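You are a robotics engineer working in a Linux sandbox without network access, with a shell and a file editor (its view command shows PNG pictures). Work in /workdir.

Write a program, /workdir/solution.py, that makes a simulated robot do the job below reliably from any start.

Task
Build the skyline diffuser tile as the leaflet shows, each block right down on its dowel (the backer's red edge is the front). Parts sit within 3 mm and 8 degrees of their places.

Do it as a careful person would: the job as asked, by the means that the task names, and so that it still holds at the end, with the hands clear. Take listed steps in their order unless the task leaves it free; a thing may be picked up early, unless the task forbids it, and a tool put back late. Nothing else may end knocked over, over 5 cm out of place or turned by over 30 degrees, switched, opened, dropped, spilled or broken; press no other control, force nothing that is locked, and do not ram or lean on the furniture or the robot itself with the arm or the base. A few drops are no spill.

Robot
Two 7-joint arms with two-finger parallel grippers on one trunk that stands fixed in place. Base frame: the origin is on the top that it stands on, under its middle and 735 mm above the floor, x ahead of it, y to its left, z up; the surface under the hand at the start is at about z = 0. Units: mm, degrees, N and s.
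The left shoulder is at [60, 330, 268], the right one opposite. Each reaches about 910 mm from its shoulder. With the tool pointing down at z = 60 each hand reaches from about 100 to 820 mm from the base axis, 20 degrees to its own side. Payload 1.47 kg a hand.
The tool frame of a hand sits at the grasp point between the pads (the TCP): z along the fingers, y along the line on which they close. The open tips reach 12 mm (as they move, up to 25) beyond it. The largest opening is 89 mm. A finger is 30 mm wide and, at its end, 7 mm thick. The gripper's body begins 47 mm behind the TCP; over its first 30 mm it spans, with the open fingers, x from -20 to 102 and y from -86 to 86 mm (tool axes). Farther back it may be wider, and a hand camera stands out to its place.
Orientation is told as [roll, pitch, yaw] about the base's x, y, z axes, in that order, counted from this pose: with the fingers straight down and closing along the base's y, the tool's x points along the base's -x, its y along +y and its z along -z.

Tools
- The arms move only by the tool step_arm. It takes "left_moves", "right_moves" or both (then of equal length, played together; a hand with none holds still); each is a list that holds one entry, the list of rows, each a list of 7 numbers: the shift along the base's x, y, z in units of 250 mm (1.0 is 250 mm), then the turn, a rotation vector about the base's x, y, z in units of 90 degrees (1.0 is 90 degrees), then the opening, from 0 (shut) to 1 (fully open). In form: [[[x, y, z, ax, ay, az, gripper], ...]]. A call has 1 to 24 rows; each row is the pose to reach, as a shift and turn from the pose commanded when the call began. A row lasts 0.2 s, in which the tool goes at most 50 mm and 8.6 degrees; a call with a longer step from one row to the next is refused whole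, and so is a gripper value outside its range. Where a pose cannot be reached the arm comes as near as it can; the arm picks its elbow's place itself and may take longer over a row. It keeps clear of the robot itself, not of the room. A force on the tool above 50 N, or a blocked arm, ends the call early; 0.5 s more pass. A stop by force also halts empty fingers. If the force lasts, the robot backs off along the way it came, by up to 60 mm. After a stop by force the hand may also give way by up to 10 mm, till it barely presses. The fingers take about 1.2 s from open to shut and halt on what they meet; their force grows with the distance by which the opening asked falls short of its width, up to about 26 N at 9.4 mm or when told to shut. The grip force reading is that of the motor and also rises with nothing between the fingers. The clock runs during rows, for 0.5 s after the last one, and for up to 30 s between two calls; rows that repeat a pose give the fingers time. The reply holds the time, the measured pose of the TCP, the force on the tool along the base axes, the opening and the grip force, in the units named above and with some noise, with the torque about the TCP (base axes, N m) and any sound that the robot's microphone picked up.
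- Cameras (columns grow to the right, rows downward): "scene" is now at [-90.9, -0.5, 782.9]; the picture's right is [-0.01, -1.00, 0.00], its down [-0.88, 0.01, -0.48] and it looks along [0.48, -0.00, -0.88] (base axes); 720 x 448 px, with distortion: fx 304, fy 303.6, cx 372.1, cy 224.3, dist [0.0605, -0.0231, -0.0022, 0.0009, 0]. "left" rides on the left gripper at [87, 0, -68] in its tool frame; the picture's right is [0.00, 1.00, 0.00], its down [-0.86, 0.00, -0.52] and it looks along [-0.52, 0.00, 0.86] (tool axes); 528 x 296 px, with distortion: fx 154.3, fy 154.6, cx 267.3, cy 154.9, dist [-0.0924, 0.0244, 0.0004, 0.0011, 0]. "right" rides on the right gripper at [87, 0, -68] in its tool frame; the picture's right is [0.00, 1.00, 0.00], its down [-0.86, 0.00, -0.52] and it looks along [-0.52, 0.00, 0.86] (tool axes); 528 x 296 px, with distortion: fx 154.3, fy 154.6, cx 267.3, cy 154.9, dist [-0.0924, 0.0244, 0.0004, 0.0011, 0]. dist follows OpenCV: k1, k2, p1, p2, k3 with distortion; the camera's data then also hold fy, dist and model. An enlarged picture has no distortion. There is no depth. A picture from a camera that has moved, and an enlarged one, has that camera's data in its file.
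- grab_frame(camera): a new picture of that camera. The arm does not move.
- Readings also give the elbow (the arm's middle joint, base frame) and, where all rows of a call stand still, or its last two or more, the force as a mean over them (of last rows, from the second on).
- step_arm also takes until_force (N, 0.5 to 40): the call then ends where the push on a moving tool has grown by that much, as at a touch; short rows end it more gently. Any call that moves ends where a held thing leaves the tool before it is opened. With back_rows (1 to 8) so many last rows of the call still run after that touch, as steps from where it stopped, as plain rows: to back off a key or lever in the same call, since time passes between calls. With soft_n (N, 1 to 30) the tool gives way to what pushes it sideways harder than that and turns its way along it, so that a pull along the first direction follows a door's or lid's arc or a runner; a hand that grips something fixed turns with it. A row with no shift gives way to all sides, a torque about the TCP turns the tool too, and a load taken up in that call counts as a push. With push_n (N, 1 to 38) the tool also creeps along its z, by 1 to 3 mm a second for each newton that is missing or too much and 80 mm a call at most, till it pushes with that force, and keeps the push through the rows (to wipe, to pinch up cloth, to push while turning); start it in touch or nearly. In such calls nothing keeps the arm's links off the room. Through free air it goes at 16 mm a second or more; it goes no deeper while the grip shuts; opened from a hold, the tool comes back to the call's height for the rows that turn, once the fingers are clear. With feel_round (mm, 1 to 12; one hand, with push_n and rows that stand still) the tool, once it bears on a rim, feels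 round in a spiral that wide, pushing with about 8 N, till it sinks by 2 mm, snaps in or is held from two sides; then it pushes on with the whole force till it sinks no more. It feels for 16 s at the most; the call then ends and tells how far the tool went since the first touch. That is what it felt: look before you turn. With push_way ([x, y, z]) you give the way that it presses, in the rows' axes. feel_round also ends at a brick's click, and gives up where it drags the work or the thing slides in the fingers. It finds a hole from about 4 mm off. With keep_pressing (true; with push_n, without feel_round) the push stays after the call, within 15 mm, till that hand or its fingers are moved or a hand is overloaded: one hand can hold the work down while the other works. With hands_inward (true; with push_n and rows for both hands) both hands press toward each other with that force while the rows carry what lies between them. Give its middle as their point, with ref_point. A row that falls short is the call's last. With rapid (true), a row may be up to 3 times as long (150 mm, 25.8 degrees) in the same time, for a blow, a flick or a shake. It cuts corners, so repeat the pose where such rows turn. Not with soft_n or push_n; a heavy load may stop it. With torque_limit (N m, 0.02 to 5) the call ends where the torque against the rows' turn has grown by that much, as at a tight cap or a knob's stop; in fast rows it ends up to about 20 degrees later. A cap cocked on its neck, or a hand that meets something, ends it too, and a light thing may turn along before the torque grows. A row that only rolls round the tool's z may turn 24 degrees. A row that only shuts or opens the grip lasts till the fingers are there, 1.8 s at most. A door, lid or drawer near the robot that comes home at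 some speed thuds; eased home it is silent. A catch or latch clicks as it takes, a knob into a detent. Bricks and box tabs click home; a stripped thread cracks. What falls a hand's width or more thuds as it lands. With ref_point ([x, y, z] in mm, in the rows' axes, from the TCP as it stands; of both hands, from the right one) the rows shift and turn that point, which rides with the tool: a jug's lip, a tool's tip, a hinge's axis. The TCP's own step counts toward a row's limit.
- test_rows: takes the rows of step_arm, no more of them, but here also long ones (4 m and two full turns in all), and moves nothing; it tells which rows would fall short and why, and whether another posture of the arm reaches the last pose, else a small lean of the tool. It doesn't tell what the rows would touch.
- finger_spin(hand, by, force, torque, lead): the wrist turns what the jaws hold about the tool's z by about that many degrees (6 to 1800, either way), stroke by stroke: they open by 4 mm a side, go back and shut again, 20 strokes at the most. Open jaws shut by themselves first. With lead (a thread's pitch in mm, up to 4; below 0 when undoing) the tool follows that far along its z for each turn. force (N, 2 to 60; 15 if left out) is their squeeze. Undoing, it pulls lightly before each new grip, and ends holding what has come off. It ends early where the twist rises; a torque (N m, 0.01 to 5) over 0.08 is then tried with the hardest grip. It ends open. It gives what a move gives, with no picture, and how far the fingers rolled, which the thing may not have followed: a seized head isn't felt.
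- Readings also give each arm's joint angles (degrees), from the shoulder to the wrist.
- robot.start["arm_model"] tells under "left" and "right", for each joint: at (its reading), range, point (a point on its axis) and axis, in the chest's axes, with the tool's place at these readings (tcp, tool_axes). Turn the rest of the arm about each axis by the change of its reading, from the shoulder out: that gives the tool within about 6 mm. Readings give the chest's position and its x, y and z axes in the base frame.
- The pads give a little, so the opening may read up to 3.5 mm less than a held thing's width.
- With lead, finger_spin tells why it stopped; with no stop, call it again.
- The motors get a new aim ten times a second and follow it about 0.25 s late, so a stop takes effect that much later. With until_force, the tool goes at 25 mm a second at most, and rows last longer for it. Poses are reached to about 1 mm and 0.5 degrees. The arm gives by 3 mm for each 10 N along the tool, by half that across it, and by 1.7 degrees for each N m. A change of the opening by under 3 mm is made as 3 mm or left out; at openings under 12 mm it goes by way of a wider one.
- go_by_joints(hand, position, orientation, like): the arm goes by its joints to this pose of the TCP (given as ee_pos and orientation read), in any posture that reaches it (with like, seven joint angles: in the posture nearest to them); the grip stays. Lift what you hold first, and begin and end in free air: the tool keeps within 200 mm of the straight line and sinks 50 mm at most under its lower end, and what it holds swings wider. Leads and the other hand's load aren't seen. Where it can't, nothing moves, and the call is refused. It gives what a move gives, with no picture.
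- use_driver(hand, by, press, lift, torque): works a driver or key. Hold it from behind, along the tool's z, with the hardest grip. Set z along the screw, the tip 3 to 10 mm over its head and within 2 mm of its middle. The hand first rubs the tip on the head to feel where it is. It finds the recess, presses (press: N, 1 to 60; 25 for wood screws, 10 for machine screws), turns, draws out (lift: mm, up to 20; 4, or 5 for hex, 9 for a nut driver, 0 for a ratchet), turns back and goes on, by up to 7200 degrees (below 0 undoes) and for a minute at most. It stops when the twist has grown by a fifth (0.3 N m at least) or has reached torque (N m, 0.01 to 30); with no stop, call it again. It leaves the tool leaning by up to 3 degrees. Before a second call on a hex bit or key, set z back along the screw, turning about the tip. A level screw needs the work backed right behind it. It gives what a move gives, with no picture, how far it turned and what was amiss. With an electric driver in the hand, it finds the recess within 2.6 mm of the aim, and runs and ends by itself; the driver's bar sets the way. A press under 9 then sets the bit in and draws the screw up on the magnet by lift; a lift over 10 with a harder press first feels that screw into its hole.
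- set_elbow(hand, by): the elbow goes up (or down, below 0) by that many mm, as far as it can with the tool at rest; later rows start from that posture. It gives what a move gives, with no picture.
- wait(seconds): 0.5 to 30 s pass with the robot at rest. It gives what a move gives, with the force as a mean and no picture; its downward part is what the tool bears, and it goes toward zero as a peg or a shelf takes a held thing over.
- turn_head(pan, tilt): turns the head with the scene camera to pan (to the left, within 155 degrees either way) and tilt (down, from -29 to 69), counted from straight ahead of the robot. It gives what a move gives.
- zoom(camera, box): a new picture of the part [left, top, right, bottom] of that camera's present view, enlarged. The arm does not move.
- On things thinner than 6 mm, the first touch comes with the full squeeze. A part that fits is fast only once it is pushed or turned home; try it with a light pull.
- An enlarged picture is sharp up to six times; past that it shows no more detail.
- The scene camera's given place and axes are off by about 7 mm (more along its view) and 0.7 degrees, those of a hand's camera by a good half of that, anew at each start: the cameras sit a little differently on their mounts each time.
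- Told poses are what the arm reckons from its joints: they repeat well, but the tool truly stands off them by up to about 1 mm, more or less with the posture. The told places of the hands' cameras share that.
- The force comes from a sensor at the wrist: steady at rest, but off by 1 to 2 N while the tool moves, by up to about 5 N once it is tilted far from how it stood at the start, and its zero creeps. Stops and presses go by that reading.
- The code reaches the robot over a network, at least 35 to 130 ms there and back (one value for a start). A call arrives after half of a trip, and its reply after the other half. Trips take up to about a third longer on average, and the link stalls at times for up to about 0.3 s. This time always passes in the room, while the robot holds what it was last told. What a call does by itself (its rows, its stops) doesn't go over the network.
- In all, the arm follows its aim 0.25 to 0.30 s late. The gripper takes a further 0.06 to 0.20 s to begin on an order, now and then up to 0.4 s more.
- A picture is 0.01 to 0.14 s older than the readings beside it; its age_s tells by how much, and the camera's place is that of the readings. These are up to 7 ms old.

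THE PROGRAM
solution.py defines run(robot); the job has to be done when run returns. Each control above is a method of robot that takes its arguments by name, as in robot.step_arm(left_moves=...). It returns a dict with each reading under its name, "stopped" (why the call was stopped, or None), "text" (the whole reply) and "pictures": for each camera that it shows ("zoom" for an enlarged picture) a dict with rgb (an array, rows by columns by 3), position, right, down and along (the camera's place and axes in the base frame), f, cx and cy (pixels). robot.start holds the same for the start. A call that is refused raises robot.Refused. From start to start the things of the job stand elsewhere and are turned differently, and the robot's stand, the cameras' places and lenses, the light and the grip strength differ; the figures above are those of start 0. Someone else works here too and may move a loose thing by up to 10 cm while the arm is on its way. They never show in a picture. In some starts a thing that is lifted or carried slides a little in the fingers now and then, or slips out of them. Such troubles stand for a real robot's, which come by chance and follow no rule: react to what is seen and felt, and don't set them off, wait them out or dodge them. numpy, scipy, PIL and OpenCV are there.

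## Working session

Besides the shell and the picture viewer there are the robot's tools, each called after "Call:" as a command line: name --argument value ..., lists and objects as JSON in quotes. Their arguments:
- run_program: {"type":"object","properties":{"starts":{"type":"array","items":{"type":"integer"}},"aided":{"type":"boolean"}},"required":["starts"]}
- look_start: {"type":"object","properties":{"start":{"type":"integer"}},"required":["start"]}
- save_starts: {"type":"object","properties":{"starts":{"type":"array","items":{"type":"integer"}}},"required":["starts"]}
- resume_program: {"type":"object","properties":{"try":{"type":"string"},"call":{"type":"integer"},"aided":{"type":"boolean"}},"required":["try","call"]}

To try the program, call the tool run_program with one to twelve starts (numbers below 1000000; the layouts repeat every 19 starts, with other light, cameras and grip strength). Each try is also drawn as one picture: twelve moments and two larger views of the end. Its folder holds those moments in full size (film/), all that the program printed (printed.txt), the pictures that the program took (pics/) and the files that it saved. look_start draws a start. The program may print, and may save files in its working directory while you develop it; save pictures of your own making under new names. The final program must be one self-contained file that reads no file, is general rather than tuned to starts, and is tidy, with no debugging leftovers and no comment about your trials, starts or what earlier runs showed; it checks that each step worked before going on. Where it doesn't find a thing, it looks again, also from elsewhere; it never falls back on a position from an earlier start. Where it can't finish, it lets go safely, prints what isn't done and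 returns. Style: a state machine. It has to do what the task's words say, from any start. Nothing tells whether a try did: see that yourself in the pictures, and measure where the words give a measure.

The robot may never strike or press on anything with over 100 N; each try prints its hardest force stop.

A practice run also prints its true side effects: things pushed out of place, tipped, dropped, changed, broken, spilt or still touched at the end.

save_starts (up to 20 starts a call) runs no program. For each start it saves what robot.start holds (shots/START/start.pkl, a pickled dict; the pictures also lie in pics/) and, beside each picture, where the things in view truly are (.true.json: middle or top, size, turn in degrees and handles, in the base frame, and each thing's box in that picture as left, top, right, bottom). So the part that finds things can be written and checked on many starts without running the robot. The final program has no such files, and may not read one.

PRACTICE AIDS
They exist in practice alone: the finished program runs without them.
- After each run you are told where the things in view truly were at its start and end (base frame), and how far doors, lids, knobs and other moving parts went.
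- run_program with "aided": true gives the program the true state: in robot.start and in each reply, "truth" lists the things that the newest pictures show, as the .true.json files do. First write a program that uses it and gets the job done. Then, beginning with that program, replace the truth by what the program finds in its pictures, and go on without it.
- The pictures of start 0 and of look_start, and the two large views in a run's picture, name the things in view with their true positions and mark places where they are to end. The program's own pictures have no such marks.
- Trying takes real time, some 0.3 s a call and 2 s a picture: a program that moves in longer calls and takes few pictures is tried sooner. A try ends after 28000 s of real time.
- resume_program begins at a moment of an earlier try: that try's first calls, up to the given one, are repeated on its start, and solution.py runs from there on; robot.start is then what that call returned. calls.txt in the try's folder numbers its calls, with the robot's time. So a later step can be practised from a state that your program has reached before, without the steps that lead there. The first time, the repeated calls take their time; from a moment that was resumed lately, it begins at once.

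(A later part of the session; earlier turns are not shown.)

```bash
cd /workdir/dev; cat p2_*.py
```

```text
# ---------------------------------------------------------------- pictures

def camera_pose(picture):
    return Pose(np.array(picture["position"], float),
                np.column_stack([picture["right"], picture["down"], picture["along"]]))


def read_pixels(image, pixels):
    flat = np.clip(pixels, -1, 4000).reshape(-1, 2).astype(np.float32)
    parts = [cv2.remap(image, part[:, None], None, cv2.INTER_LINEAR, borderMode=cv2.BORDER_REPLICATE)
             for part in np.array_split(flat, len(flat) // 30000 + 1) if len(part)]
    return np.concatenate(parts or [image[:0, :1]]).reshape(pixels.shape[:-1] + image.shape[2:])


def opponent(rgb):
    """Brightness, red against green, green against blue."""
    red, green, blue = np.moveaxis(rgb, -1, 0)
    return np.stack([(red + green + blue) / 3, red - green, green - blue], -1)


def kind_colours(hue):
    light, red, yellow = np.moveaxis(hue, -1, 0)
    return np.stack([(red > 0.14) & (yellow < 0.42) & (light < -0.55) & (red < 0.65),
                     (np.abs(red) < 0.075) & (yellow < 0.06) & (light < -0.24) & (light > -1.6),
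                     (red > 0.18) & (yellow > 0.42),
                     (red > 0.015) & (red < 0.2) & (yellow > -0.01) & (yellow < 0.45) & (light > -1.0)], -1)


class View:
    """An enlarged (undistorted) picture, with colours taken relative to the bare table."""

    def __init__(self, picture, mount_error=np.zeros(6), covers=()):
        self.told = camera_pose(picture)
        self.camera = self.told.nudged(mount_error)
        self.focal = picture["f"]
        self.middle = np.array([picture["cx"], picture["cy"]])
        self.covers = list(covers)
        rgb = picture["rgb"].astype(np.float32)
        self.size = np.array(rgb.shape[1::-1])
        rgb = (rgb + 2) / (self.table_colour(rgb) + 2)
        self.tone = opponent(rgb) * np.float32([1.0, 1.8, 1.3])
        self.hue = opponent(np.log(cv2.GaussianBlur(rgb, (0, 0), 1.5)))

    def table_colour(self, rgb):
        pixels = self.project(lattice(np.arange(60, 470, 6), np.arange(-460, 460, 6), [0]))
        colours = read_pixels(cv2.blur(rgb, (3, 3)), pixels[self.contains(pixels)])
        colours = colours if len(colours) > 100 else rgb[::4, ::4].reshape(-1, 3)
        for channel, keep in ((colours[:, 1], 65), (colours[:, 1] / (colours[:, 0] + 1), 60)):
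            colours = np.where((channel >= np.nanpercentile(channel, 100 - keep))[:, None], colours, np.nan)
        return np.nan_to_num(np.nanmedian(colours, 0), nan=128).astype(np.float32)

    @property
    def eye(self):
        return self.camera.p

    def project(self, points, camera=None):
        local = (camera or self.camera).inverse @ points
        return self.middle + self.focal * local[..., :2] / np.maximum(local[..., 2:], 1.0)

    def rays(self, pixels):
        return unit(np.insert((pixels - self.middle) / self.focal, 2, 1.0, axis=-1)) @ self.camera.R.T

    def onto_level(self, pixels, z):
        rays = self.rays(pixels)
        return self.eye + rays * (z - self.eye[2]) / rays[..., 2:]

    def contains(self, pixels, margin=3):
        return ((pixels >= margin) & (pixels < self.size - margin)).all(-1)

    def sees(self, points, behind=()):
        seen = self.contains(self.project(points))
        for box in [*self.covers, *behind]:
            seen &= ~box.hides(self.eye, points)
        return seen

    def pixels_per_mm(self, point):
        return self.focal / np.linalg.norm(point - self.eye)

    def nearest_edges(self, pixels, normals, reach):
        """How far along its normal the clearest edge lies from each pixel, and its contrast."""
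        steps = np.arange(-np.ceil(reach) - 4, np.ceil(reach) + 4.1, 0.5)
        line = pixels[:, None] + normals[:, None] * steps[:, None]
        along = normals[:, None, ::-1] * [1, -1]
        profile = read_pixels(self.tone, np.stack([line + k * along for k in range(-3, 4)])).mean(0)
        contrast = 7 * np.linalg.norm(gaussian_filter1d(profile, 2.2, axis=1, order=1), axis=2)
        left, here, right = contrast[:, :-2], contrast[:, 1:-1], contrast[:, 2:]
        steps = steps[1:-1]
        peaks = (here >= left) & (here >= right) & (np.abs(steps) <= reach + 0.5)
        merit = peaks * np.sqrt(here) * np.exp(-0.7 * (steps / reach) ** 2)
        best = np.arange(len(pixels)), merit.argmax(1)
        fine = 0.25 * (right - left)[best] / np.maximum((2 * here - left - right)[best], 1e-6)
        return steps[best[1]] + np.clip(fine, -0.25, 0.25), (here * peaks)[best]

    def colours(self, points):
        """For each point and each kind of block, whether the picture has that kind's colour there."""
        return kind_colours(read_pixels(self.hue, self.project(points)))

    def red_bars(self):
        """The pixels of each patch of the backer's red, the largest first."""
        red = (self.hue[..., 1] > 0.55) & (self.hue[..., 2] < 0.35)
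        _, labels, stats, _ = cv2.connectedComponentsWithStats(red.astype(np.uint8))
        order = [n for n in np.argsort(-stats[:, 4]) if n > 0 and stats[n, 4] > 40]
        return [np.argwhere(labels == n)[:, ::-1].astype(float) for n in order[:12]]


CLEAR_EDGE = 0.03


def fit_edges(views, x, spread, reaches, poses, features, slack=0.3):
    """Adjust the unknowns x till a model's edges lie on the edges in the views.

    poses(x, view) gives the model's and the camera's pose; features(pose, view) gives points on the
    visible edges and their directions. spread is how far x may be off; reaches and slack are in mm.
    Returns x and the share of the edges that the pictures bear out.
    """
    first, x, spread = np.array(x, float), np.array(x, float), np.array(spread, float)
    support = 0.0

    def project(x, view, points):
        pose, camera = poses(x, view)
        return view.project(pose @ points, camera)

    def misses(x):
        return np.concatenate([((project(x, view, points) - edge) * normals).sum(1) / scale
                               for view, points, edge, normals, scale in found])

    for reach in reaches:
        found, contrasts, blur = [], [], []
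        for view in views:
            pose = poses(x, view)[0]
            points, ways = features(pose, view)
            if not len(points):
                continue
            pixels, scale = project(x, view, points), view.pixels_per_mm(pose.p)
            normals = unit(project(x, view, points + ways) - pixels)[:, ::-1] * [1, -1]
            offsets, contrast = view.nearest_edges(pixels, normals, max(reach * scale, 1.5))
            found.append((view, points, pixels + normals * offsets[:, None], normals, scale))
            contrasts.append(contrast)
            blur.append(np.full(len(points), max(slack, 0.5 / scale)))
        if not found:
            return x, 0.0
        contrast, blur = np.concatenate(contrasts), np.concatenate(blur)
        slopes = np.column_stack([(misses(x + step) - misses(x)) / 0.01 for step in 0.01 * np.eye(len(x))])
        for _ in range(4):
            miss = misses(x)
            weights = np.minimum(contrast / (2 * CLEAR_EDGE), 1) ** 2 / (blur ** 2 + (reach / 5) ** 2 + miss ** 2)
            x = x - np.linalg.solve(slopes.T @ (weights[:, None] * slopes) + np.diag(spread ** -2),
                                    slopes.T @ (weights * miss) + (x - first) / spread ** 2)
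        support = np.mean((np.abs(misses(x)) < 2.2 * blur) & (contrast > CLEAR_EDGE))
    return x, support


def fit_box(views, box, reaches, spread, behind=(), in_base_axes=True, creases=True):
    """The box moved onto its edges in the views, and the share of them that was found."""
    free = np.flatnonzero(spread)

    def moved(x):
        change = np.zeros(6)
        change[free] = x
        if in_base_axes:
            return Pose(box.pose.p + change[:3], turn_by(change[3:]) @ box.pose.R)
        return box.pose.nudged(change)

    def edges(pose, view):
        points, ways = replace(box, pose=pose).outline(view.eye, creases)
        seen = view.sees(pose @ points, behind)
        keep = seen if seen.sum() >= 14 else np.zeros_like(seen)
        return points[keep], ways[keep]

    x, support = fit_edges(views, np.zeros(len(free)), np.array(spread)[free], reaches,
                           lambda x, view: (moved(x), view.camera), edges, slack=0.3 if len(views) == 1 else 0.7)
    return replace(box, pose=moved(x)), support


def share_shown(views, block, behind):
    """The most of the block's faces that one of the views has in sight."""
    return max(view.sees(block.faces(view.eye), behind).mean() for view in views)


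def colour_share(views, block, behind=()):
    """How much of what is in sight of the block has its colour."""
    points = [block.faces(view.eye) for view in views]
    right = np.concatenate([view.colours(spots)[view.sees(spots, behind), block.kind]
                            for view, spots in zip(views, points)])
    return right.mean() if len(right) >= 5 else 0.0


# ---------------------------------------------------------------- finding standing blocks

LEVEL = (10, 10, 0, 0, 0, 15)  # how far a block may be off that keeps its height and its tilt


def standing_guesses(view, kind, spots, count):
    """Blocks at the spots where a patch of this kind's colour has the edges of its upper face."""
    spots = spots + UP * LENGTHS[kind]
    spots = spots[view.sees(spots)]
    spots = spots[view.colours(spots)[:, kind]]
    ring = 9 * lattice((-1, 0, 1), (-1, 0, 1), [0])
    spots = spots[view.colours(spots[:, None] + ring)[..., kind].mean(1) > 0.6]
    if not len(spots):
        return []
    outward = np.array([(1, 0, 0), (-1, 0, 0), (0, 1, 0), (0, -1, 0)])[:, None]
    rim = (outward + outward[..., [1, 0, 2]] * np.linspace(-0.7, 0.7, 5)[:, None]) * SIDE / 2
    tone = cv2.GaussianBlur(view.tone, (0, 0), max(1.0, view.pixels_per_mm(spots.mean(0))))
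    yaws = np.arange(0, 90, 7.5)
    scores = []
    for yaw in yaws:
        rims = [spots[:, None, None] + (rim + step * outward) @ turn("z", yaw).T for step in (-2.5, 2.5)]
        inner, outer = read_pixels(tone, view.project(np.array(rims)))
        scores.append(np.log(np.minimum(np.linalg.norm(inner - outer, axis=-1), 0.3) + 0.02).mean((1, 2)))
    best, scores = np.argmax(scores, 0), np.max(scores, 0)
    guesses = []
    while len(guesses) < count and scores.max() > np.log(0.05):
        n = scores.argmax()
        guesses.append(Box.block(kind, Pose.level(*spots[n, :2], LENGTHS[kind] / 2, yaws[best[n]])))
        scores[np.linalg.norm(spots - spots[n], axis=1) < 11] = -np.inf
    return guesses


def rate_block(views, block, behind, reaches=(4, 2, 1), spread=LEVEL):
    """The block fitted to the views, and how well edges and colour bear it out."""
    block, support = fit_box(views, block, reaches, spread, behind)
    colour, shown = colour_share(views, block, behind), share_shown(views, block, behind)
    return block, support * min(1.0, colour + 0.2) * min(1.0, shown + 0.55)


def find_blocks(views, area, fixed, known):
    """The known blocks that are still there and others that stand in the area, each with its rating."""
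    spots = lattice(np.arange(*area[:2], 3), np.arange(*area[2:], 3), [0])
    for box in fixed:
        spots = spots[box.distance(spots + UP * 5) > 12]
    guesses = list(known)
    for view, kind in itertools.product(views, range(4)):
        guesses += [guess for guess in standing_guesses(view, kind, spots, 8 + len(spots) // 1500)
                    if not any(guess.kind == other.kind and apart(guess, other) < 2 for other in guesses[len(known):])]
    left = [rate_block(views, guess, fixed) for guess in guesses]
    found, behind = [], list(fixed)
    while left:
        block, score = left.pop(int(np.argmax([score for _, score in left])))
        if score < 0.55:
            break
        found.append((block, score))
        behind.append(block.grown(1.0))
        left = [rate_block(views, guess, behind, (3, 1.5, 1))
                if any(block.hides(view.eye, guess.skin(20)).any() for view in views) else (guess, score)
                for guess, score in left if score > 0.15 and not overlap(block, guess)]
    return found


# ---------------------------------------------------------------- finding a fallen block

class Traces:
    """Where a view has one kind's colour: +1 if nothing known accounts for it, -1 where it has not."""

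    def __init__(self, view, kind, known):
        self.view = view
        hue = view.hue[::2, ::2]
        ahead = view.eye + view.rays(2.0 * np.moveaxis(np.indices(hue.shape[:2]), 0, -1)[..., ::-1])
        boxes = [TABLE, *view.covers, *known]
        ranges = np.array([box.entry(view.eye, ahead) for box in boxes])
        alike = np.array([box.kind == kind or (box.kind < 0 and box is not TABLE) for box in boxes])[ranges.argmin(0)]
        signs = np.where(kind_colours(hue)[..., kind], np.where(alike, 0.25, 1.0), -1.0)
        self.signs = cv2.GaussianBlur(signs.astype(np.float32), (0, 0), 1.0)
        self.ranges = np.minimum(ranges.min(0), 5000).astype(np.float32)

    def at(self, points):
        """The sign at each point; zero where it is out of sight."""
        pixels = self.view.project(points)
        in_front = np.linalg.norm(points - self.view.eye, axis=-1) < read_pixels(self.ranges, pixels / 2) + 2
        return read_pixels(self.signs, pixels / 2) * (in_front & self.view.contains(pixels))


def outline_scores(traces, kind, places, turns):
    """For blocks at these places and turns, the mean area that they cover of the traces."""
    half = np.array([SIDE, SIDE, LENGTHS[kind]]) / 2
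    normals = np.vstack([np.eye(3), -np.eye(3)])
    spots = lattice(*[(-0.75, -0.25, 0.25, 0.75)] * 2)
    spots = np.array([np.insert(spots, n % 3, normals[n].sum(), axis=1) for n in range(6)]) * half
    points = places[:, None, None] + np.einsum("nij,fsj->nfsi", turns, spots)
    areas = np.tile(4 * half.prod() / half, 2)
    scores = 0.0
    for trace in traces:
        facing = np.einsum("nij,fj,ni->nf", turns, normals, unit(trace.view.eye - places))
        scores += (np.maximum(facing, 0) * areas * trace.at(points).mean(-1)).sum(1) / len(traces)
    return scores - 100 * np.maximum(np.abs(turns[:, 2]) @ half - places[:, 2], 0)


def fallen_guesses(views, kind, known, area):
    """Blocks in any pose that cover the unexplained colour best, found by trial and improvement."""
    traces = [Traces(view, kind, known) for view in views]
    spots = lattice(np.arange(*area[:2], 8), np.arange(*area[2:], 8), np.arange(15, 150, 10))
    merit = sum(trace.at(spots + offset) for trace in traces for offset in 7 * np.vstack([np.eye(3), -np.eye(3)]))
    random = np.random.default_rng(0)
    places = np.repeat(spots[np.argsort(-merit)[:150]], 2, axis=0)
    turns = Rotation.random(len(places), random_state=0).as_matrix()
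    for size in np.geomspace(10, 1, 14):
        count, steps = len(places), random.normal(size=(len(places), 16, 6)) * size * np.linspace(0, 1, 16)[:, None]
        places = (places[:, None] + steps[..., :3]).reshape(-1, 3)
        turns = Rotation.from_rotvec(3 * steps[..., 3:].reshape(-1, 3), degrees=True).as_matrix() @ turns.repeat(16, 0)
        scores = outline_scores(traces, kind, places, turns)
        best = 16 * np.arange(count) + scores.reshape(count, 16).argmax(1)
        best = best[np.argsort(-scores[best])][:max(40, int(0.8 * count))]
        places, turns, scores = places[best], turns[best], scores[best]
    guesses = []
    for place, axes in zip(places[scores > 100], turns):
        guess = Box.block(kind, Pose(place, axes))
        if all(np.abs(other.distance(guess.corners)).max() > 4 for other in guesses):
            guesses.append(guess)
    return guesses[:12]


def laid_flat(block):
    """The block exactly flat on the table, if it nearly is."""
    axis = np.abs(block.pose.R[2]).argmax()
    normal = block.pose.R[:, axis] * np.sign(block.pose.R[2, axis])
    if normal[2] < 0.995 or block.pose.p[2] > block.half[axis] + 3:
        return block
    flat = Rotation.align_vectors([UP], [normal])[0].as_matrix() @ block.pose.R
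    return replace(block, pose=Pose(block.pose.p, flat).at_height(block.half[axis]))


def find_fallen(views, kind, known, area):
    """A block of this kind besides the known things, however it lies; or None."""
    fits = [rate_block(views, guess, known, (6, 4, 3, 2, 1.5), (8, 8, 8, 20, 20, 20))
            for guess in fallen_guesses(views, kind, known, area)]
    fits = [(score, block) for block, score in fits
            if score > 0.55 and block.bottom > -4 and not any(overlap(box, block) for box in known)]
    return laid_flat(max(fits, key=lambda fit: fit[0])[1]) if fits else None


def right_way_round(view, block, behind):
    """The block with its own z pointing away from the hole; None unless the view shows an end face well."""
    end = np.sign((block.pose.inverse @ view.eye)[2])
    middle = block.pose @ (UP * end * block.half[2])
    circle = np.array([turn("z", angle)[:, 0] for angle in range(0, 360, 30)]) @ block.pose.R.T
    rings = middle + np.array([1.5, 3, 8, 10])[:, None, None] * circle
    if end * block.pose.R[:, 2] @ unit(view.eye - middle) < 0.35 or not view.sees(rings[:3], behind).all():
        return None
    light = read_pixels(view.hue[..., 0], view.project(rings))
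    has_hole = np.median(light[2:]) - np.percentile(light[:2], 20) > 0.25
    return block.nudged(0, 0, 0, 0, 180, 0) if has_hole == (end > 0) else block


# ---------------------------------------------------------------- finding the backer

def bar_on_level(view, pixels, z):
    """Middle, length and facing of a red bar at this height; the facing points away from the robot."""
    points = view.onto_level(pixels, z)[:, :2]
    way = np.linalg.eigh(np.cov(points.T))[1][:, 1]
    low, high = np.percentile((points - points.mean(0)) @ way, [0.5, 99.5])
    return points.mean(0) + way * (low + high) / 2, high - low, wrap(np.degrees(np.arctan2(way[1], way[0])) - 90, 180)


def backer_edges(pose, view):
    """The backer's outline and the flanks of its dowels."""
    points, ways = Box(pose, BACKER_SIZE).outline(view.eye, creases=False, count=16)
    points, ways = [points], [ways]
    for cell in CELLS:
        sight = (pose.inverse @ view.eye - cell_offset(cell))
        heading = np.arctan2(sight[1], sight[0])
        angles = heading + np.radians([-120, -90, -60, -20, 20, 60, 90, 120])
        heights = np.array([23.5, 18, 12, 12, 12, 12, 18, 23.5]) - BACKER_SIZE[2] / 2
        cos, sin = np.cos(angles), np.sin(angles)
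        points.append(cell_offset(cell) + np.column_stack([DOWEL_RADIUS * cos, DOWEL_RADIUS * sin, heights]))
        ways.append(0.1 * np.column_stack([-sin, cos, 0 * cos]))
    points, ways = np.vstack(points), np.vstack(ways)
    seen = view.sees(pose @ points)
    return points[seen], ways[seen]


def backer_at(x, y, yaw):
    return Box(Pose.level(x, y, BACKER_SIZE[2] / 2, yaw), BACKER_SIZE)


def backer_behind_bar(view, pixels, facing):
    """The backer whose red edge this bar would be, if its length fits."""
    middle, length, yaw = bar_on_level(view, pixels, BACKER_SIZE[2] - 1)
    if abs(length - BACKER_SIZE[1]) < 20:
        return backer_at(*(middle + 85 * turn("z", yaw + facing)[:2, 0]), yaw + facing)


def onto_dowels(view, backer):
    """The backer shifted to where the view shows sixteen reddish spots in its grid."""
    dowels = np.array([(backer.pose @ cell_offset(cell)) * [1, 1, 0] for cell in CELLS]) + UP * (PLATE_Z + 7)
    shifts = lattice(np.arange(-30, 31, 1.5), np.arange(-30, 31, 1.5), [0])
    red = cv2.GaussianBlur(view.hue[..., 1], (0, 0), 1.5 * view.pixels_per_mm(backer.pose.p))
    ring = np.array([turn("z", backer.pose.yaw + yaw)[:, 0] for yaw in range(0, 360, 45)])
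    pixels = view.project(dowels + shifts[:, None])
    around = read_pixels(red, view.project(dowels[:, None] + 12 * ring + shifts[:, None, None])).max(-1)
    scores = (np.sqrt(np.clip(read_pixels(red, pixels) - around, 0, 0.1)) * view.contains(pixels)).sum(1)
    return replace(backer, pose=backer.pose.shifted(shifts[scores.argmax()]))


def calibrate(pictures, backer, doubt, mount_doubt):
    """The backer and the camera's mounting error that together explain the pictures, and their support.

    The backer may be off by `doubt`, the camera by `mount_doubt` and by three times that along its view.
    """
    def poses(x, view):
        return backer_at(*x[:3]).pose, view.told.nudged(x[3:])

    spread = np.r_[doubt, doubt, doubt / 4, mount_doubt * np.array([1, 1, 3, 0.12, 0.12, 0.12])]
    fits = []
    for depth in mount_doubt * np.array([0, 2.5, -2.5, 5, -5]):
        views = [View(picture, [0, 0, depth, 0, 0, 0]) for picture in pictures]
        shifts = np.concatenate([(onto_dowels(view, backer).pose.p - backer.pose.p)[:2] for view in views])
        terms = np.vstack([np.hstack([np.eye(2), -view.camera.R[:2, :2]]) for view in views])
        x = np.linalg.solve(terms.T @ terms + np.diag(spread[[0, 1, 3, 4]] ** -2), terms.T @ shifts)
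        first = [*backer.pose.p[:2] + x[:2], backer.pose.yaw, *x[2:], depth, 0, 0, 0]
        fits.append(fit_edges(views, first, spread, (3, 3, 2, 1.5, 1, 0.7), poses, backer_edges))
    x, support = max(fits, key=lambda fit: fit[1])
    return backer_at(*x[:3]), x[3:], support


def find_backer(picture):
    view = View(picture)
    for pixels, facing in itertools.product(view.red_bars(), (0, 180)):
        guess = backer_behind_bar(view, pixels, facing)
        if guess:
            backer, _, support = calibrate([picture], guess, 20, 7)
            if support > 0.6:
                return backer


def fit_tile(view, backer, placed):
    """The backer as this one view shows it, going by the blocks on it as well."""
    def edges(pose, view):
        shift = pose @ backer.pose.inverse
        blocks = [block.carried(shift) for block in placed]
        points, ways = backer_edges(pose, view)
        for block in blocks:
            own, own_ways = block.outline(view.eye, creases=False)
            frame = pose.inverse @ block.pose
            points, ways = np.vstack([points, frame @ own]), np.vstack([ways, own_ways @ frame.R.T])
        seen = view.sees(pose @ points, [block.grown(-0.7) for block in blocks])
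        return points[seen], ways[seen]

    x, support = fit_edges([view], [*backer.pose.p[:2], backer.pose.yaw], (0.7, 0.7, 0.2), (1.5, 1, 0.7),
                           lambda x, view: (backer_at(*x).pose, view.camera), edges)
    return backer_at(*x), support


def fit_held(view, block):
    """A held block where the view shows it between the pads, also if it has slid or swung in them."""
    def fit(start, slide, swing):
        spread = (3, 0.1, slide, 0.1, swing, 0.1)
        return fit_box([view], start, (4, 2, 1, 0.7), spread, in_base_axes=False, creases=False)

    best, support = fit(block, 0.15, 0.15)
    for swings, freedom in (((0,), 0.15), ((0, 6, -6, 14, -14), 4)):
        starts = [block.nudged(0, 0, -slide, 0, swing, 0) for slide in (0, 5, 10, 15) for swing in swings]
        other, share = max((fit(start, 4, freedom) for start in starts), key=lambda fit: fit[1])
        if share > support + 0.12 and np.linalg.norm(other.corners - best.corners, axis=1).max() > 2.5:
            best, support = other, share
    return best
```

```bash
cd /workdir/dev; cat p3_*.py p4_*.py p5_*.py
```

```text
# ---------------------------------------------------------------- reading the leaflet

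SHEET = (2.0, 420.0, 297.0)
PLAN_MIDDLE = np.array([0.0, -128.0, 64.0 - SHEET[2] / 2])  # of the view from above, in the sheet's axes
PLAN_PITCH = 22.3
LEAN = 30.0


def leaflet_at(x, y, yaw, lean):
    foot = Pose(np.array([x, y, 1.0]), turn("z", yaw) @ turn("y", lean))
    return Box(foot @ Pose.level(0, 0, SHEET[2] / 2), SHEET)


def leaflet_edges(pose, view):
    """The sheet's outline and the lines between the squares of its plan."""
    points, ways = Box(pose, SHEET).outline(view.eye, creases=False, count=12)
    lines = PLAN_PITCH * lattice([0], (-2, -1, 0, 1, 2), (-1.5, -0.5, 0.5, 1.5))
    points = np.vstack([points, PLAN_MIDDLE + lines, PLAN_MIDDLE + lines[:, [0, 2, 1]]])
    ways = np.vstack([ways, np.repeat([[0, 0, 1], [0, 1, 0]], len(lines), axis=0)])
    seen = view.sees(pose @ points)
    return points[seen], ways[seen]


PLAN_SPOTS = np.array([PLAN_MIDDLE + PLAN_PITCH * np.array([0, 1.5 - column, 1.5 - row])
                       + 6 * lattice([0], (-1, 1), (-1, 1)) for row, column in CELLS])


def plan_shares(view, spots):
    """For each square of the plan and each kind of block, the share of the square that has its colour."""
    return (view.colours(spots) & view.sees(spots)[..., None]).mean(-2)


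def leaflet_guesses(view, backer):
    """Places behind the backer where a leaflet's plan would have four squares of each colour."""
    middles = backer.pose.p * [1, 1, 0] + lattice(np.arange(110, 320, 6), np.arange(-360, 361, 6), [0])
    guesses = []
    for yaw in np.arange(-18, 19, 6) + backer.pose.yaw:
        spots = leaflet_at(0, 0, yaw, LEAN).pose @ PLAN_SPOTS
        feet = middles - spots.mean((0, 1)) * [1, 1, 0]
        shares = np.sort(plan_shares(view, spots + feet[:, None, None]), axis=1)
        scores = (shares[:, -4:].sum(1) - shares[:, :-4].sum(1))[:, :3].sum(1)
        guesses.append((scores.max(), [*feet[scores.argmax(), :2], yaw, LEAN]))
    return [guess for score, guess in sorted(guesses, reverse=True)[:3] if score > 6]


def read_leaflet(view, backer):
    """The leaflet and the kind of block for each cell; None unless its plan clearly shows four of each."""
    fits = [fit_edges([view], guess, (10, 10, 4, 5), (8, 6, 4, 3, 2),
                      lambda x, view: (leaflet_at(*x).pose, view.camera), leaflet_edges)
            for guess in leaflet_guesses(view, backer)]
    for x, support in sorted(fits, key=lambda fit: -fit[1]):
        shares = plan_shares(view, leaflet_at(*x).pose @ PLAN_SPOTS)
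        kinds = shares.argmax(1)
        if support > 0.5 and shares.max(1).min() >= 0.5 and np.bincount(kinds).tolist() == [4] * 4:
            return leaflet_at(*x), dict(zip(CELLS, kinds.tolist()))


# ---------------------------------------------------------------- the robot

DOWN = np.diag([-1.0, 1.0, -1.0])  # the tool's axes at orientation zero
FINGERTIP = 24.5  # beyond the TCP, at a block's width
FULL_OPENING = 89.0


def tool_down(x, y, z, yaw):
    return Pose(np.array([x, y, z], float), turn("z", yaw) @ DOWN)


def fingers(opening):
    tip, half = np.interp(opening, (SIDE, 55, FULL_OPENING), (FINGERTIP, 22.3, 12)), opening / 2
    return [box_between((-x, side * half, tip - low), (x, side * (half + thick), tip - high)) for side in (1, -1)
            for x, thick, low, high in ((15, 7, 0, 9), (16, 14, 9, 40), (20, 35, 40, 56), (20, 52, 56, 72))]


@functools.lru_cache
def hand_points(opening):
    """Points all over the fingers, the gripper's body, its camera and the wrist, in the tool frame."""
    wide = np.interp(opening, (SIDE, FULL_OPENING), (77, 86))
    body = [box_between((-21, -wide, -77), (21, wide, -47)), box_between((-38, -wide, -100), (38, wide, -77)),
            box_between((21, -21, -110), (102, 21, -46)), box_between((-42, -42, -280), (42, 42, -100))]
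    return np.vstack([part.skin(5) for part in fingers(opening)] + [part.skin(13) for part in body])


def zoom_box(picture, camera, points):
    """The part of a camera's full picture that holds these points."""
    local = camera.inverse @ points
    flat = np.clip(local[:, :2] / np.maximum(local[:, 2:], 1.0), -2, 2)
    radius = (flat ** 2).sum(1, keepdims=True)
    k1, k2 = picture["dist"][:2]
    pixels = [picture["cx"], picture["cy"]] + picture["f"] * flat * np.clip(1 + k1 * radius + k2 * radius ** 2, 0.8, 1.2)
    size = np.array(picture["rgb"].shape[1::-1])
    return [int(n) for n in (*np.clip(pixels.min(0), 0, size - 30), *np.clip(pixels.max(0), 30, size))]


class Link:
    """The robot together with its newest readings."""

    def __init__(self, robot):
        self.robot, self.start, self.readings = robot, robot.start, dict(robot.start)

    def call(self, control, **arguments):
        """The reply, or None if the call was refused."""
        try:
            reply = getattr(self.robot, control)(**arguments)
        except self.robot.Refused:
            return None
        self.readings.update(reply)
        return reply

    def zoom(self, name, camera, points):
        box = zoom_box(self.start["pictures"][name], camera, np.array(points, float))
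        return self.robot.zoom(camera=name, box=box)["pictures"]["zoom"]


class Chain:
    """The kinematics of one arm."""

    def __init__(self, model, chest):
        self.at, self.limits = np.array(model["at"]), np.array(model["range"])
        self.points, self.axes = chest @ model["point"], unit(np.array(model["axis"])) @ chest.R.T
        self.tool = chest @ Pose(np.array(model["tcp"]), np.array(model["tool_axes"]).T)

    def forward(self, joints):
        """A point on each joint's axis, the axes, and the tool's pose."""
        moved, points, axes = Pose(np.zeros(3), np.eye(3)), [], []
        for point, axis, angle in zip(self.points, self.axes, joints - self.at):
            points.append(moved @ point)
            axes.append(moved.R @ axis)
            R = moved.R @ turn_by(axis * angle)
            moved = Pose(points[-1] - R @ point, R)
        return np.array(points), np.array(axes), moved @ self.tool

    def solve(self, goal, seed, fixed=()):
        """The joint angles that reach the goal by the least motion from the seed, or None."""
        joints, free = np.array(seed, float), np.setdiff1d(range(7), fixed)
        for _ in range(15):
            points, axes, tool = self.forward(joints)
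            miss = np.r_[goal.p - tool.p, 200 * cv2.Rodrigues(goal.R @ tool.R.T)[0].ravel()]
            if np.abs(miss).max() < 2.0:
                return joints
            slopes = np.vstack([np.cross(axes, tool.p - points).T, 200 * axes.T])[:, free]
            step = np.degrees(np.linalg.solve(slopes @ slopes.T + 9 * np.eye(6), miss) @ slopes)
            joints[free] += step * min(1, 25 / np.abs(step).max())

    def within_limits(self, joints):
        return joints is not None and (joints > self.limits[:, 0] + 6).all() and (joints < self.limits[:, 1] - 6).all()

    def limbs(self, joints):
        """Points from the elbow to the wrist."""
        return np.linspace(*self.forward(joints)[0][3:5], 8)


class Arm:
    def __init__(self, link, name):
        self.link, self.name, self.side = link, name, 1 if name == "left" else -1
        start = link.start
        chest = Pose(np.array(start["chest position"]), np.array(start["chest axes"]).T)
        self.chain = Chain(start["arm_model"][name], chest)
        self.shoulder = self.chain.points[0]
        self.mount = self.pose.inverse @ camera_pose(start["pictures"][name])
        self.mount_error = np.zeros(6)
        self.commanded, self.opening = self.pose, FULL_OPENING
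        self.home = tool_down(self.shoulder[0] + 320, self.shoulder[1], 540, 45 * self.side)
        self.backer = None  # as this arm's own readings place it

    def read(self, what):
        return np.array(self.link.readings[f"{self.name}_{what}"], float)

    @property
    def pose(self):
        return Pose(self.read("ee_pos"), turn("xyz", self.read("orientation")) @ DOWN)

    def posture(self, pose, twist=0):
        """Joint angles for a pose with the elbow up, or None. A twisted forearm reaches closer to the arm's foot."""
        out = pose @ [0, 0, -200] - self.shoulder
        swing = np.degrees(np.arctan2(-self.side * out[1], out[0]))
        roll = 180 + swing + self.side * Pose(pose.p, pose.R @ DOWN).yaw
        wrist = [twist, -50, wrap(roll + 180)] if twist else [0, 50, wrap(roll)]
        joints = self.chain.solve(pose, [swing, 0, 0, 130, *wrist], fixed=[4 if twist else 2])
        if joints is not None:
            joints[6] = wrap(joints[6])
        return joints if self.chain.within_limits(joints) else None

    def travel(self, pose, twist=0):
        """Go to a pose high over the table by the joints; tells whether the hand got there."""
        joints = self.posture(pose, twist)
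        orientation = Rotation.from_matrix(pose.R @ DOWN).as_euler("xyz", degrees=True)
        reply = joints is not None and self.link.call(
            "go_by_joints", hand=self.name, position=pose.p.tolist(), orientation=orientation.tolist(),
            like=joints.tolist())
        return bool(reply) and self.arrived(pose)

    def is_at(self, pose):
        here = self.pose
        return np.linalg.norm(pose.p - here.p) < 3 and np.linalg.norm(turn_between(here.R, pose.R)) < 1.5

    def arrived(self, pose):
        self.commanded = pose if self.is_at(pose) else self.pose
        return self.commanded is pose

    def rows(self, poses):
        start = self.commanded
        rows = [[*(pose.p - start.p) / 250, *turn_between(start.R, pose.R) / 90, self.opening / FULL_OPENING]
                for pose in poses]
        return {f"{self.name}_moves": [np.array(rows).tolist()]}

    def can_follow(self, poses):
        reply = self.link.call("test_rows", **self.rows(poses))
        return bool(reply) and "fall short" not in reply["text"]

    def move(self, *goals, step=30.0, **options):
        """Along straight lines through the goals; tells whether nothing stopped the hand."""
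        poses = along([self.commanded, *goals], step, 6)
        for first in range(0, len(poses), 23):
            part = poses[first:first + 23]
            reply = self.link.call("step_arm", **self.rows(part + part[-1:]), **options)
            if not reply:
                return False
            if reply["stopped"]:
                self.arrived(part[-1].at_height(self.pose.p[2]))
                return False
            if not self.arrived(part[-1]):
                return False
        return True

    def rise(self, by, step=30.0):
        return self.move(self.commanded.shifted(UP * by), step=step)

    def feel_down(self, z, step=2.5):
        """Go down slowly to this height; tells whether the way was free."""
        return self.move(self.commanded.at_height(z), step=step, until_force=4)

    def press(self, push, z):
        """Push down for a moment, giving way to the sides; tells which way from the TCP the push met height z."""
        before = self.read("wrist_force"), self.read("torque")
        self.link.call("step_arm", **self.rows([self.commanded] * 8), push_n=push, push_way=[0, 0, -1], soft_n=1.5)
        self.commanded = self.pose
        force = self.read("wrist_force") - before[0]
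        torque = 1000 * (self.read("torque") - before[1]) - np.cross(UP * (z - self.pose.p[2]), force)
        return np.array([-torque[1], torque[0], 0]) / max(force[2], 1.0)

    def set_opening(self, opening):
        self.opening = opening
        self.move(self.commanded)

    @property
    def holds_block(self):
        return self.opening == 0 and abs(self.read("gripper_width") - SIDE) < 2.5

    def picture(self, points):
        return self.link.zoom(self.name, self.pose @ self.mount, points)

    def view(self, points):
        covers = [part.carried(self.pose).grown(1.0) for part in fingers(float(self.read("gripper_width")))]
        return View(self.picture(points), self.mount_error, covers)


# ---------------------------------------------------------------- what is known of the table

TRUNK = [Pillar(Pose.level(0, 0, 30), (110, 110, 60)), box_between((-60, -25, 0), (28, 25, 300))]
WORK_AREA = (-600, 355, -535, 570)  # from the backer's middle; beyond it are walls and other kits


class Bench:
    """The backer, the leaflet with its plan, the blocks that are set and those that are still loose."""

    def __init__(self, arms):
        self.arm_feet = [Pillar(Pose.level(*arm.shoulder[:2], 165), (130, 130, 330)) for arm in arms]
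        self.backer = self.leaflet = self.plan = None
        self.placed, self.loose = {}, []
        self.taken_spots = []  # of the table, where a block was to be set down but met something

    @property
    def furniture(self):
        stand = [self.leaflet.nudged(45, 0, 0, 0, 0, 0).grown((50, 5, 5))] if self.leaflet else []
        return [*stand, *TRUNK, *self.arm_feet]

    @property
    def fixed(self):
        return [self.backer, *self.furniture, *self.placed.values()]

    @property
    def backer_parts(self):
        """The plate and the four rims, each with the kind of block that it is coloured like."""
        edge, frame = BACKER_SIZE[0] / 2, self.backer.pose.at_height(0)
        rim = box_between((edge - 8, -edge, 0), (edge, edge, BACKER_SIZE[2]), ORANGE)
        parts = [rim.carried(Pose.level(0, 0, 0, yaw)) for yaw in (0, 90, 180, 270)]
        return [part.carried(frame) for part in (*parts, box_between((-edge, -edge, 0), (edge, edge, PLATE_Z), PALE))]

    def obstacles(self, *but):
        """All that a hand has to keep clear of."""
        _, back, right, left = WORK_AREA
        limits = [box_between((back, -999, 0), (999, 999, 999)), box_between((-999, left, 0), (999, 999, 999)),
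                  box_between((-999, -999, 0), (999, right, 280))]
        limits = [box.carried(Pose.level(*self.backer.pose.p[:2], 0)) for box in limits]
        dowels = [Pillar(seated(self.backer, cell, BROWN).pose.at_height(DOWEL_TOP_Z / 2), (8, 8, DOWEL_TOP_Z))
                  for cell in CELLS if cell not in self.placed]
        return [box for box in self.fixed + self.loose + dowels + limits if box not in but]

    def open_cells(self, kind):
        return [cell for cell in CELLS if self.plan[cell] == kind and cell not in self.placed]

    def seats(self, kind):
        """The open seats for this kind that no loose block lies over."""
        seats = [seated(self.backer, cell, kind) for cell in self.open_cells(kind)]
        return [seat for seat in seats if not any(overlap(seat.grown((6, 6, 200)), block) for block in self.loose)]

    def cell_under(self, block):
        """The cell that a block stands on; None if it is elsewhere."""
        return next((cell for cell in CELLS if apart(seated(self.backer, cell, BROWN), block) < 10), None)

    @property
    def step(self):
        """The kind of block that the leaflet asks for now; None when the tile is full."""
        return next((kind for kind in range(4) if self.open_cells(kind)), None)

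    def missing(self, *kinds):
        """How many blocks of these kinds are neither set nor known to lie anywhere."""
        return sum(max(0, len(self.open_cells(kind)) - sum(block.kind == kind for block in self.loose))
                   for kind in kinds or range(4))

    def take(self, block):
        """Forget a block where it is, be it loose or set."""
        self.loose = [other for other in self.loose if not overlap(other, block)]
        self.placed = {cell: other for cell, other in self.placed.items() if not overlap(other, block)}

    def add(self, block):
        """Note a block: as set if it sits right in one of its seats, else as loose."""
        cell = self.cell_under(block)
        seat = cell in self.open_cells(block.kind) and seated(self.backer, cell, block.kind)
        if seat and np.abs(seat.distance(block.corners)).max() < 3:
            self.placed[cell] = seat
        else:
            self.loose.append(block)

    def update(self, views, area):
        """Take in what the views show of the loose blocks in the area; returns those that they show."""
        known = [block for block in self.loose if inside(area, block)]
        found = [block for block, score in find_blocks(views, area, self.fixed, known)
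                 if score > 0.72 or any(old.kind == block.kind and overlap(old, block) for old in known)]
        unseen = [old for old in self.loose if not any(overlap(old, block) for block in found)]
        gone = [old for old in unseen if old in known and share_shown(views, old, self.fixed + found) > 0.8
                and (len(views) > 1 or colour_share(views, old) < 0.5)]
        self.loose = found + [old for old in unseen if old not in gone]
        return found

    def add_fallen(self, views, area):
        """Look in the views for the missing blocks, however they lie; returns those that are found."""
        found = []
        for kind in range(4):
            while self.missing(kind):
                known = [*self.backer_parts, *self.furniture, *self.placed.values(), *self.loose]
                block = find_fallen(views, kind, known, area)
                if not block:
                    break
                self.add(block)
                found.append(block)
        return [block for block in found if block in self.loose]

    def is_set(self, views, cell):
        """Whether the views show the block of this cell down in its seat."""
        seat = self.placed[cell]
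        others = [box.grown(-0.5) for box in [*self.placed.values(), *self.loose] if box is not seat]
        top = seat.pose @ lattice((-12, 0, 12), (-12, 0, 12), [seat.half[2]])
        right = np.concatenate([view.colours(top)[view.sees(top, others), seat.kind] for view in views])
        block, support = fit_box(views, seat, (3, 2, 1), (0.7, 0.7, 4, 0, 0, 3), others)
        return len(right) < 5 or (right.mean() > 0.4 and (support < 0.5 or block.bottom < PLATE_Z + 4))

    def search_places(self, first):
        """Places that together cover the table, from this one outward."""
        places = lattice((130, 320, 500), self.backer.pose.p[1] + np.array([-340, -115, 115, 340]), [0])
        return [first * [1, 1, 0], *sorted(places, key=lambda place: np.linalg.norm(place - first))]

    def free_spots(self, block, away_from=(), lying=False):
        """A few poses for the block on open table, the best first."""
        x, y = self.backer.pose.p[:2]
        spots = lattice(np.arange(170, x + 140, 25), np.arange(y - 350, y + 351, 25), [10])
        others = [box for box in self.fixed + self.loose + self.taken_spots if box is not block]
        room = np.min([box.distance(spots) for box in others] + [self.backer.distance(spots) - 15]
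                      + [box.distance(spots) - 50 for box in away_from]
                      + [box.distance(spots) - 130 for box in self.arm_feet], axis=0)
        merit = np.minimum(room, 90) - np.linalg.norm(spots - block.pose.p, axis=1) / 10
        merit[room < (25 + block.half[2] if lying else 45)] = -np.inf
        poses = []
        while len(poses) < 12 and np.isfinite(merit.max()):
            spot = spots[merit.argmax()]
            merit[np.linalg.norm(spots - spot, axis=1) < 60] = -np.inf
            poses += [Pose.level(*spot[:2], SIDE / 2, yaw).nudged([0, 0, 0, 0, 90, 0]) if lying else
                      Pose.level(*spot[:2], block.half[2], yaw) for yaw in ((0, 90, 180, 270) if lying else (0, 30, 60))]
        return [Box.block(block.kind, pose) for pose in poses]
```

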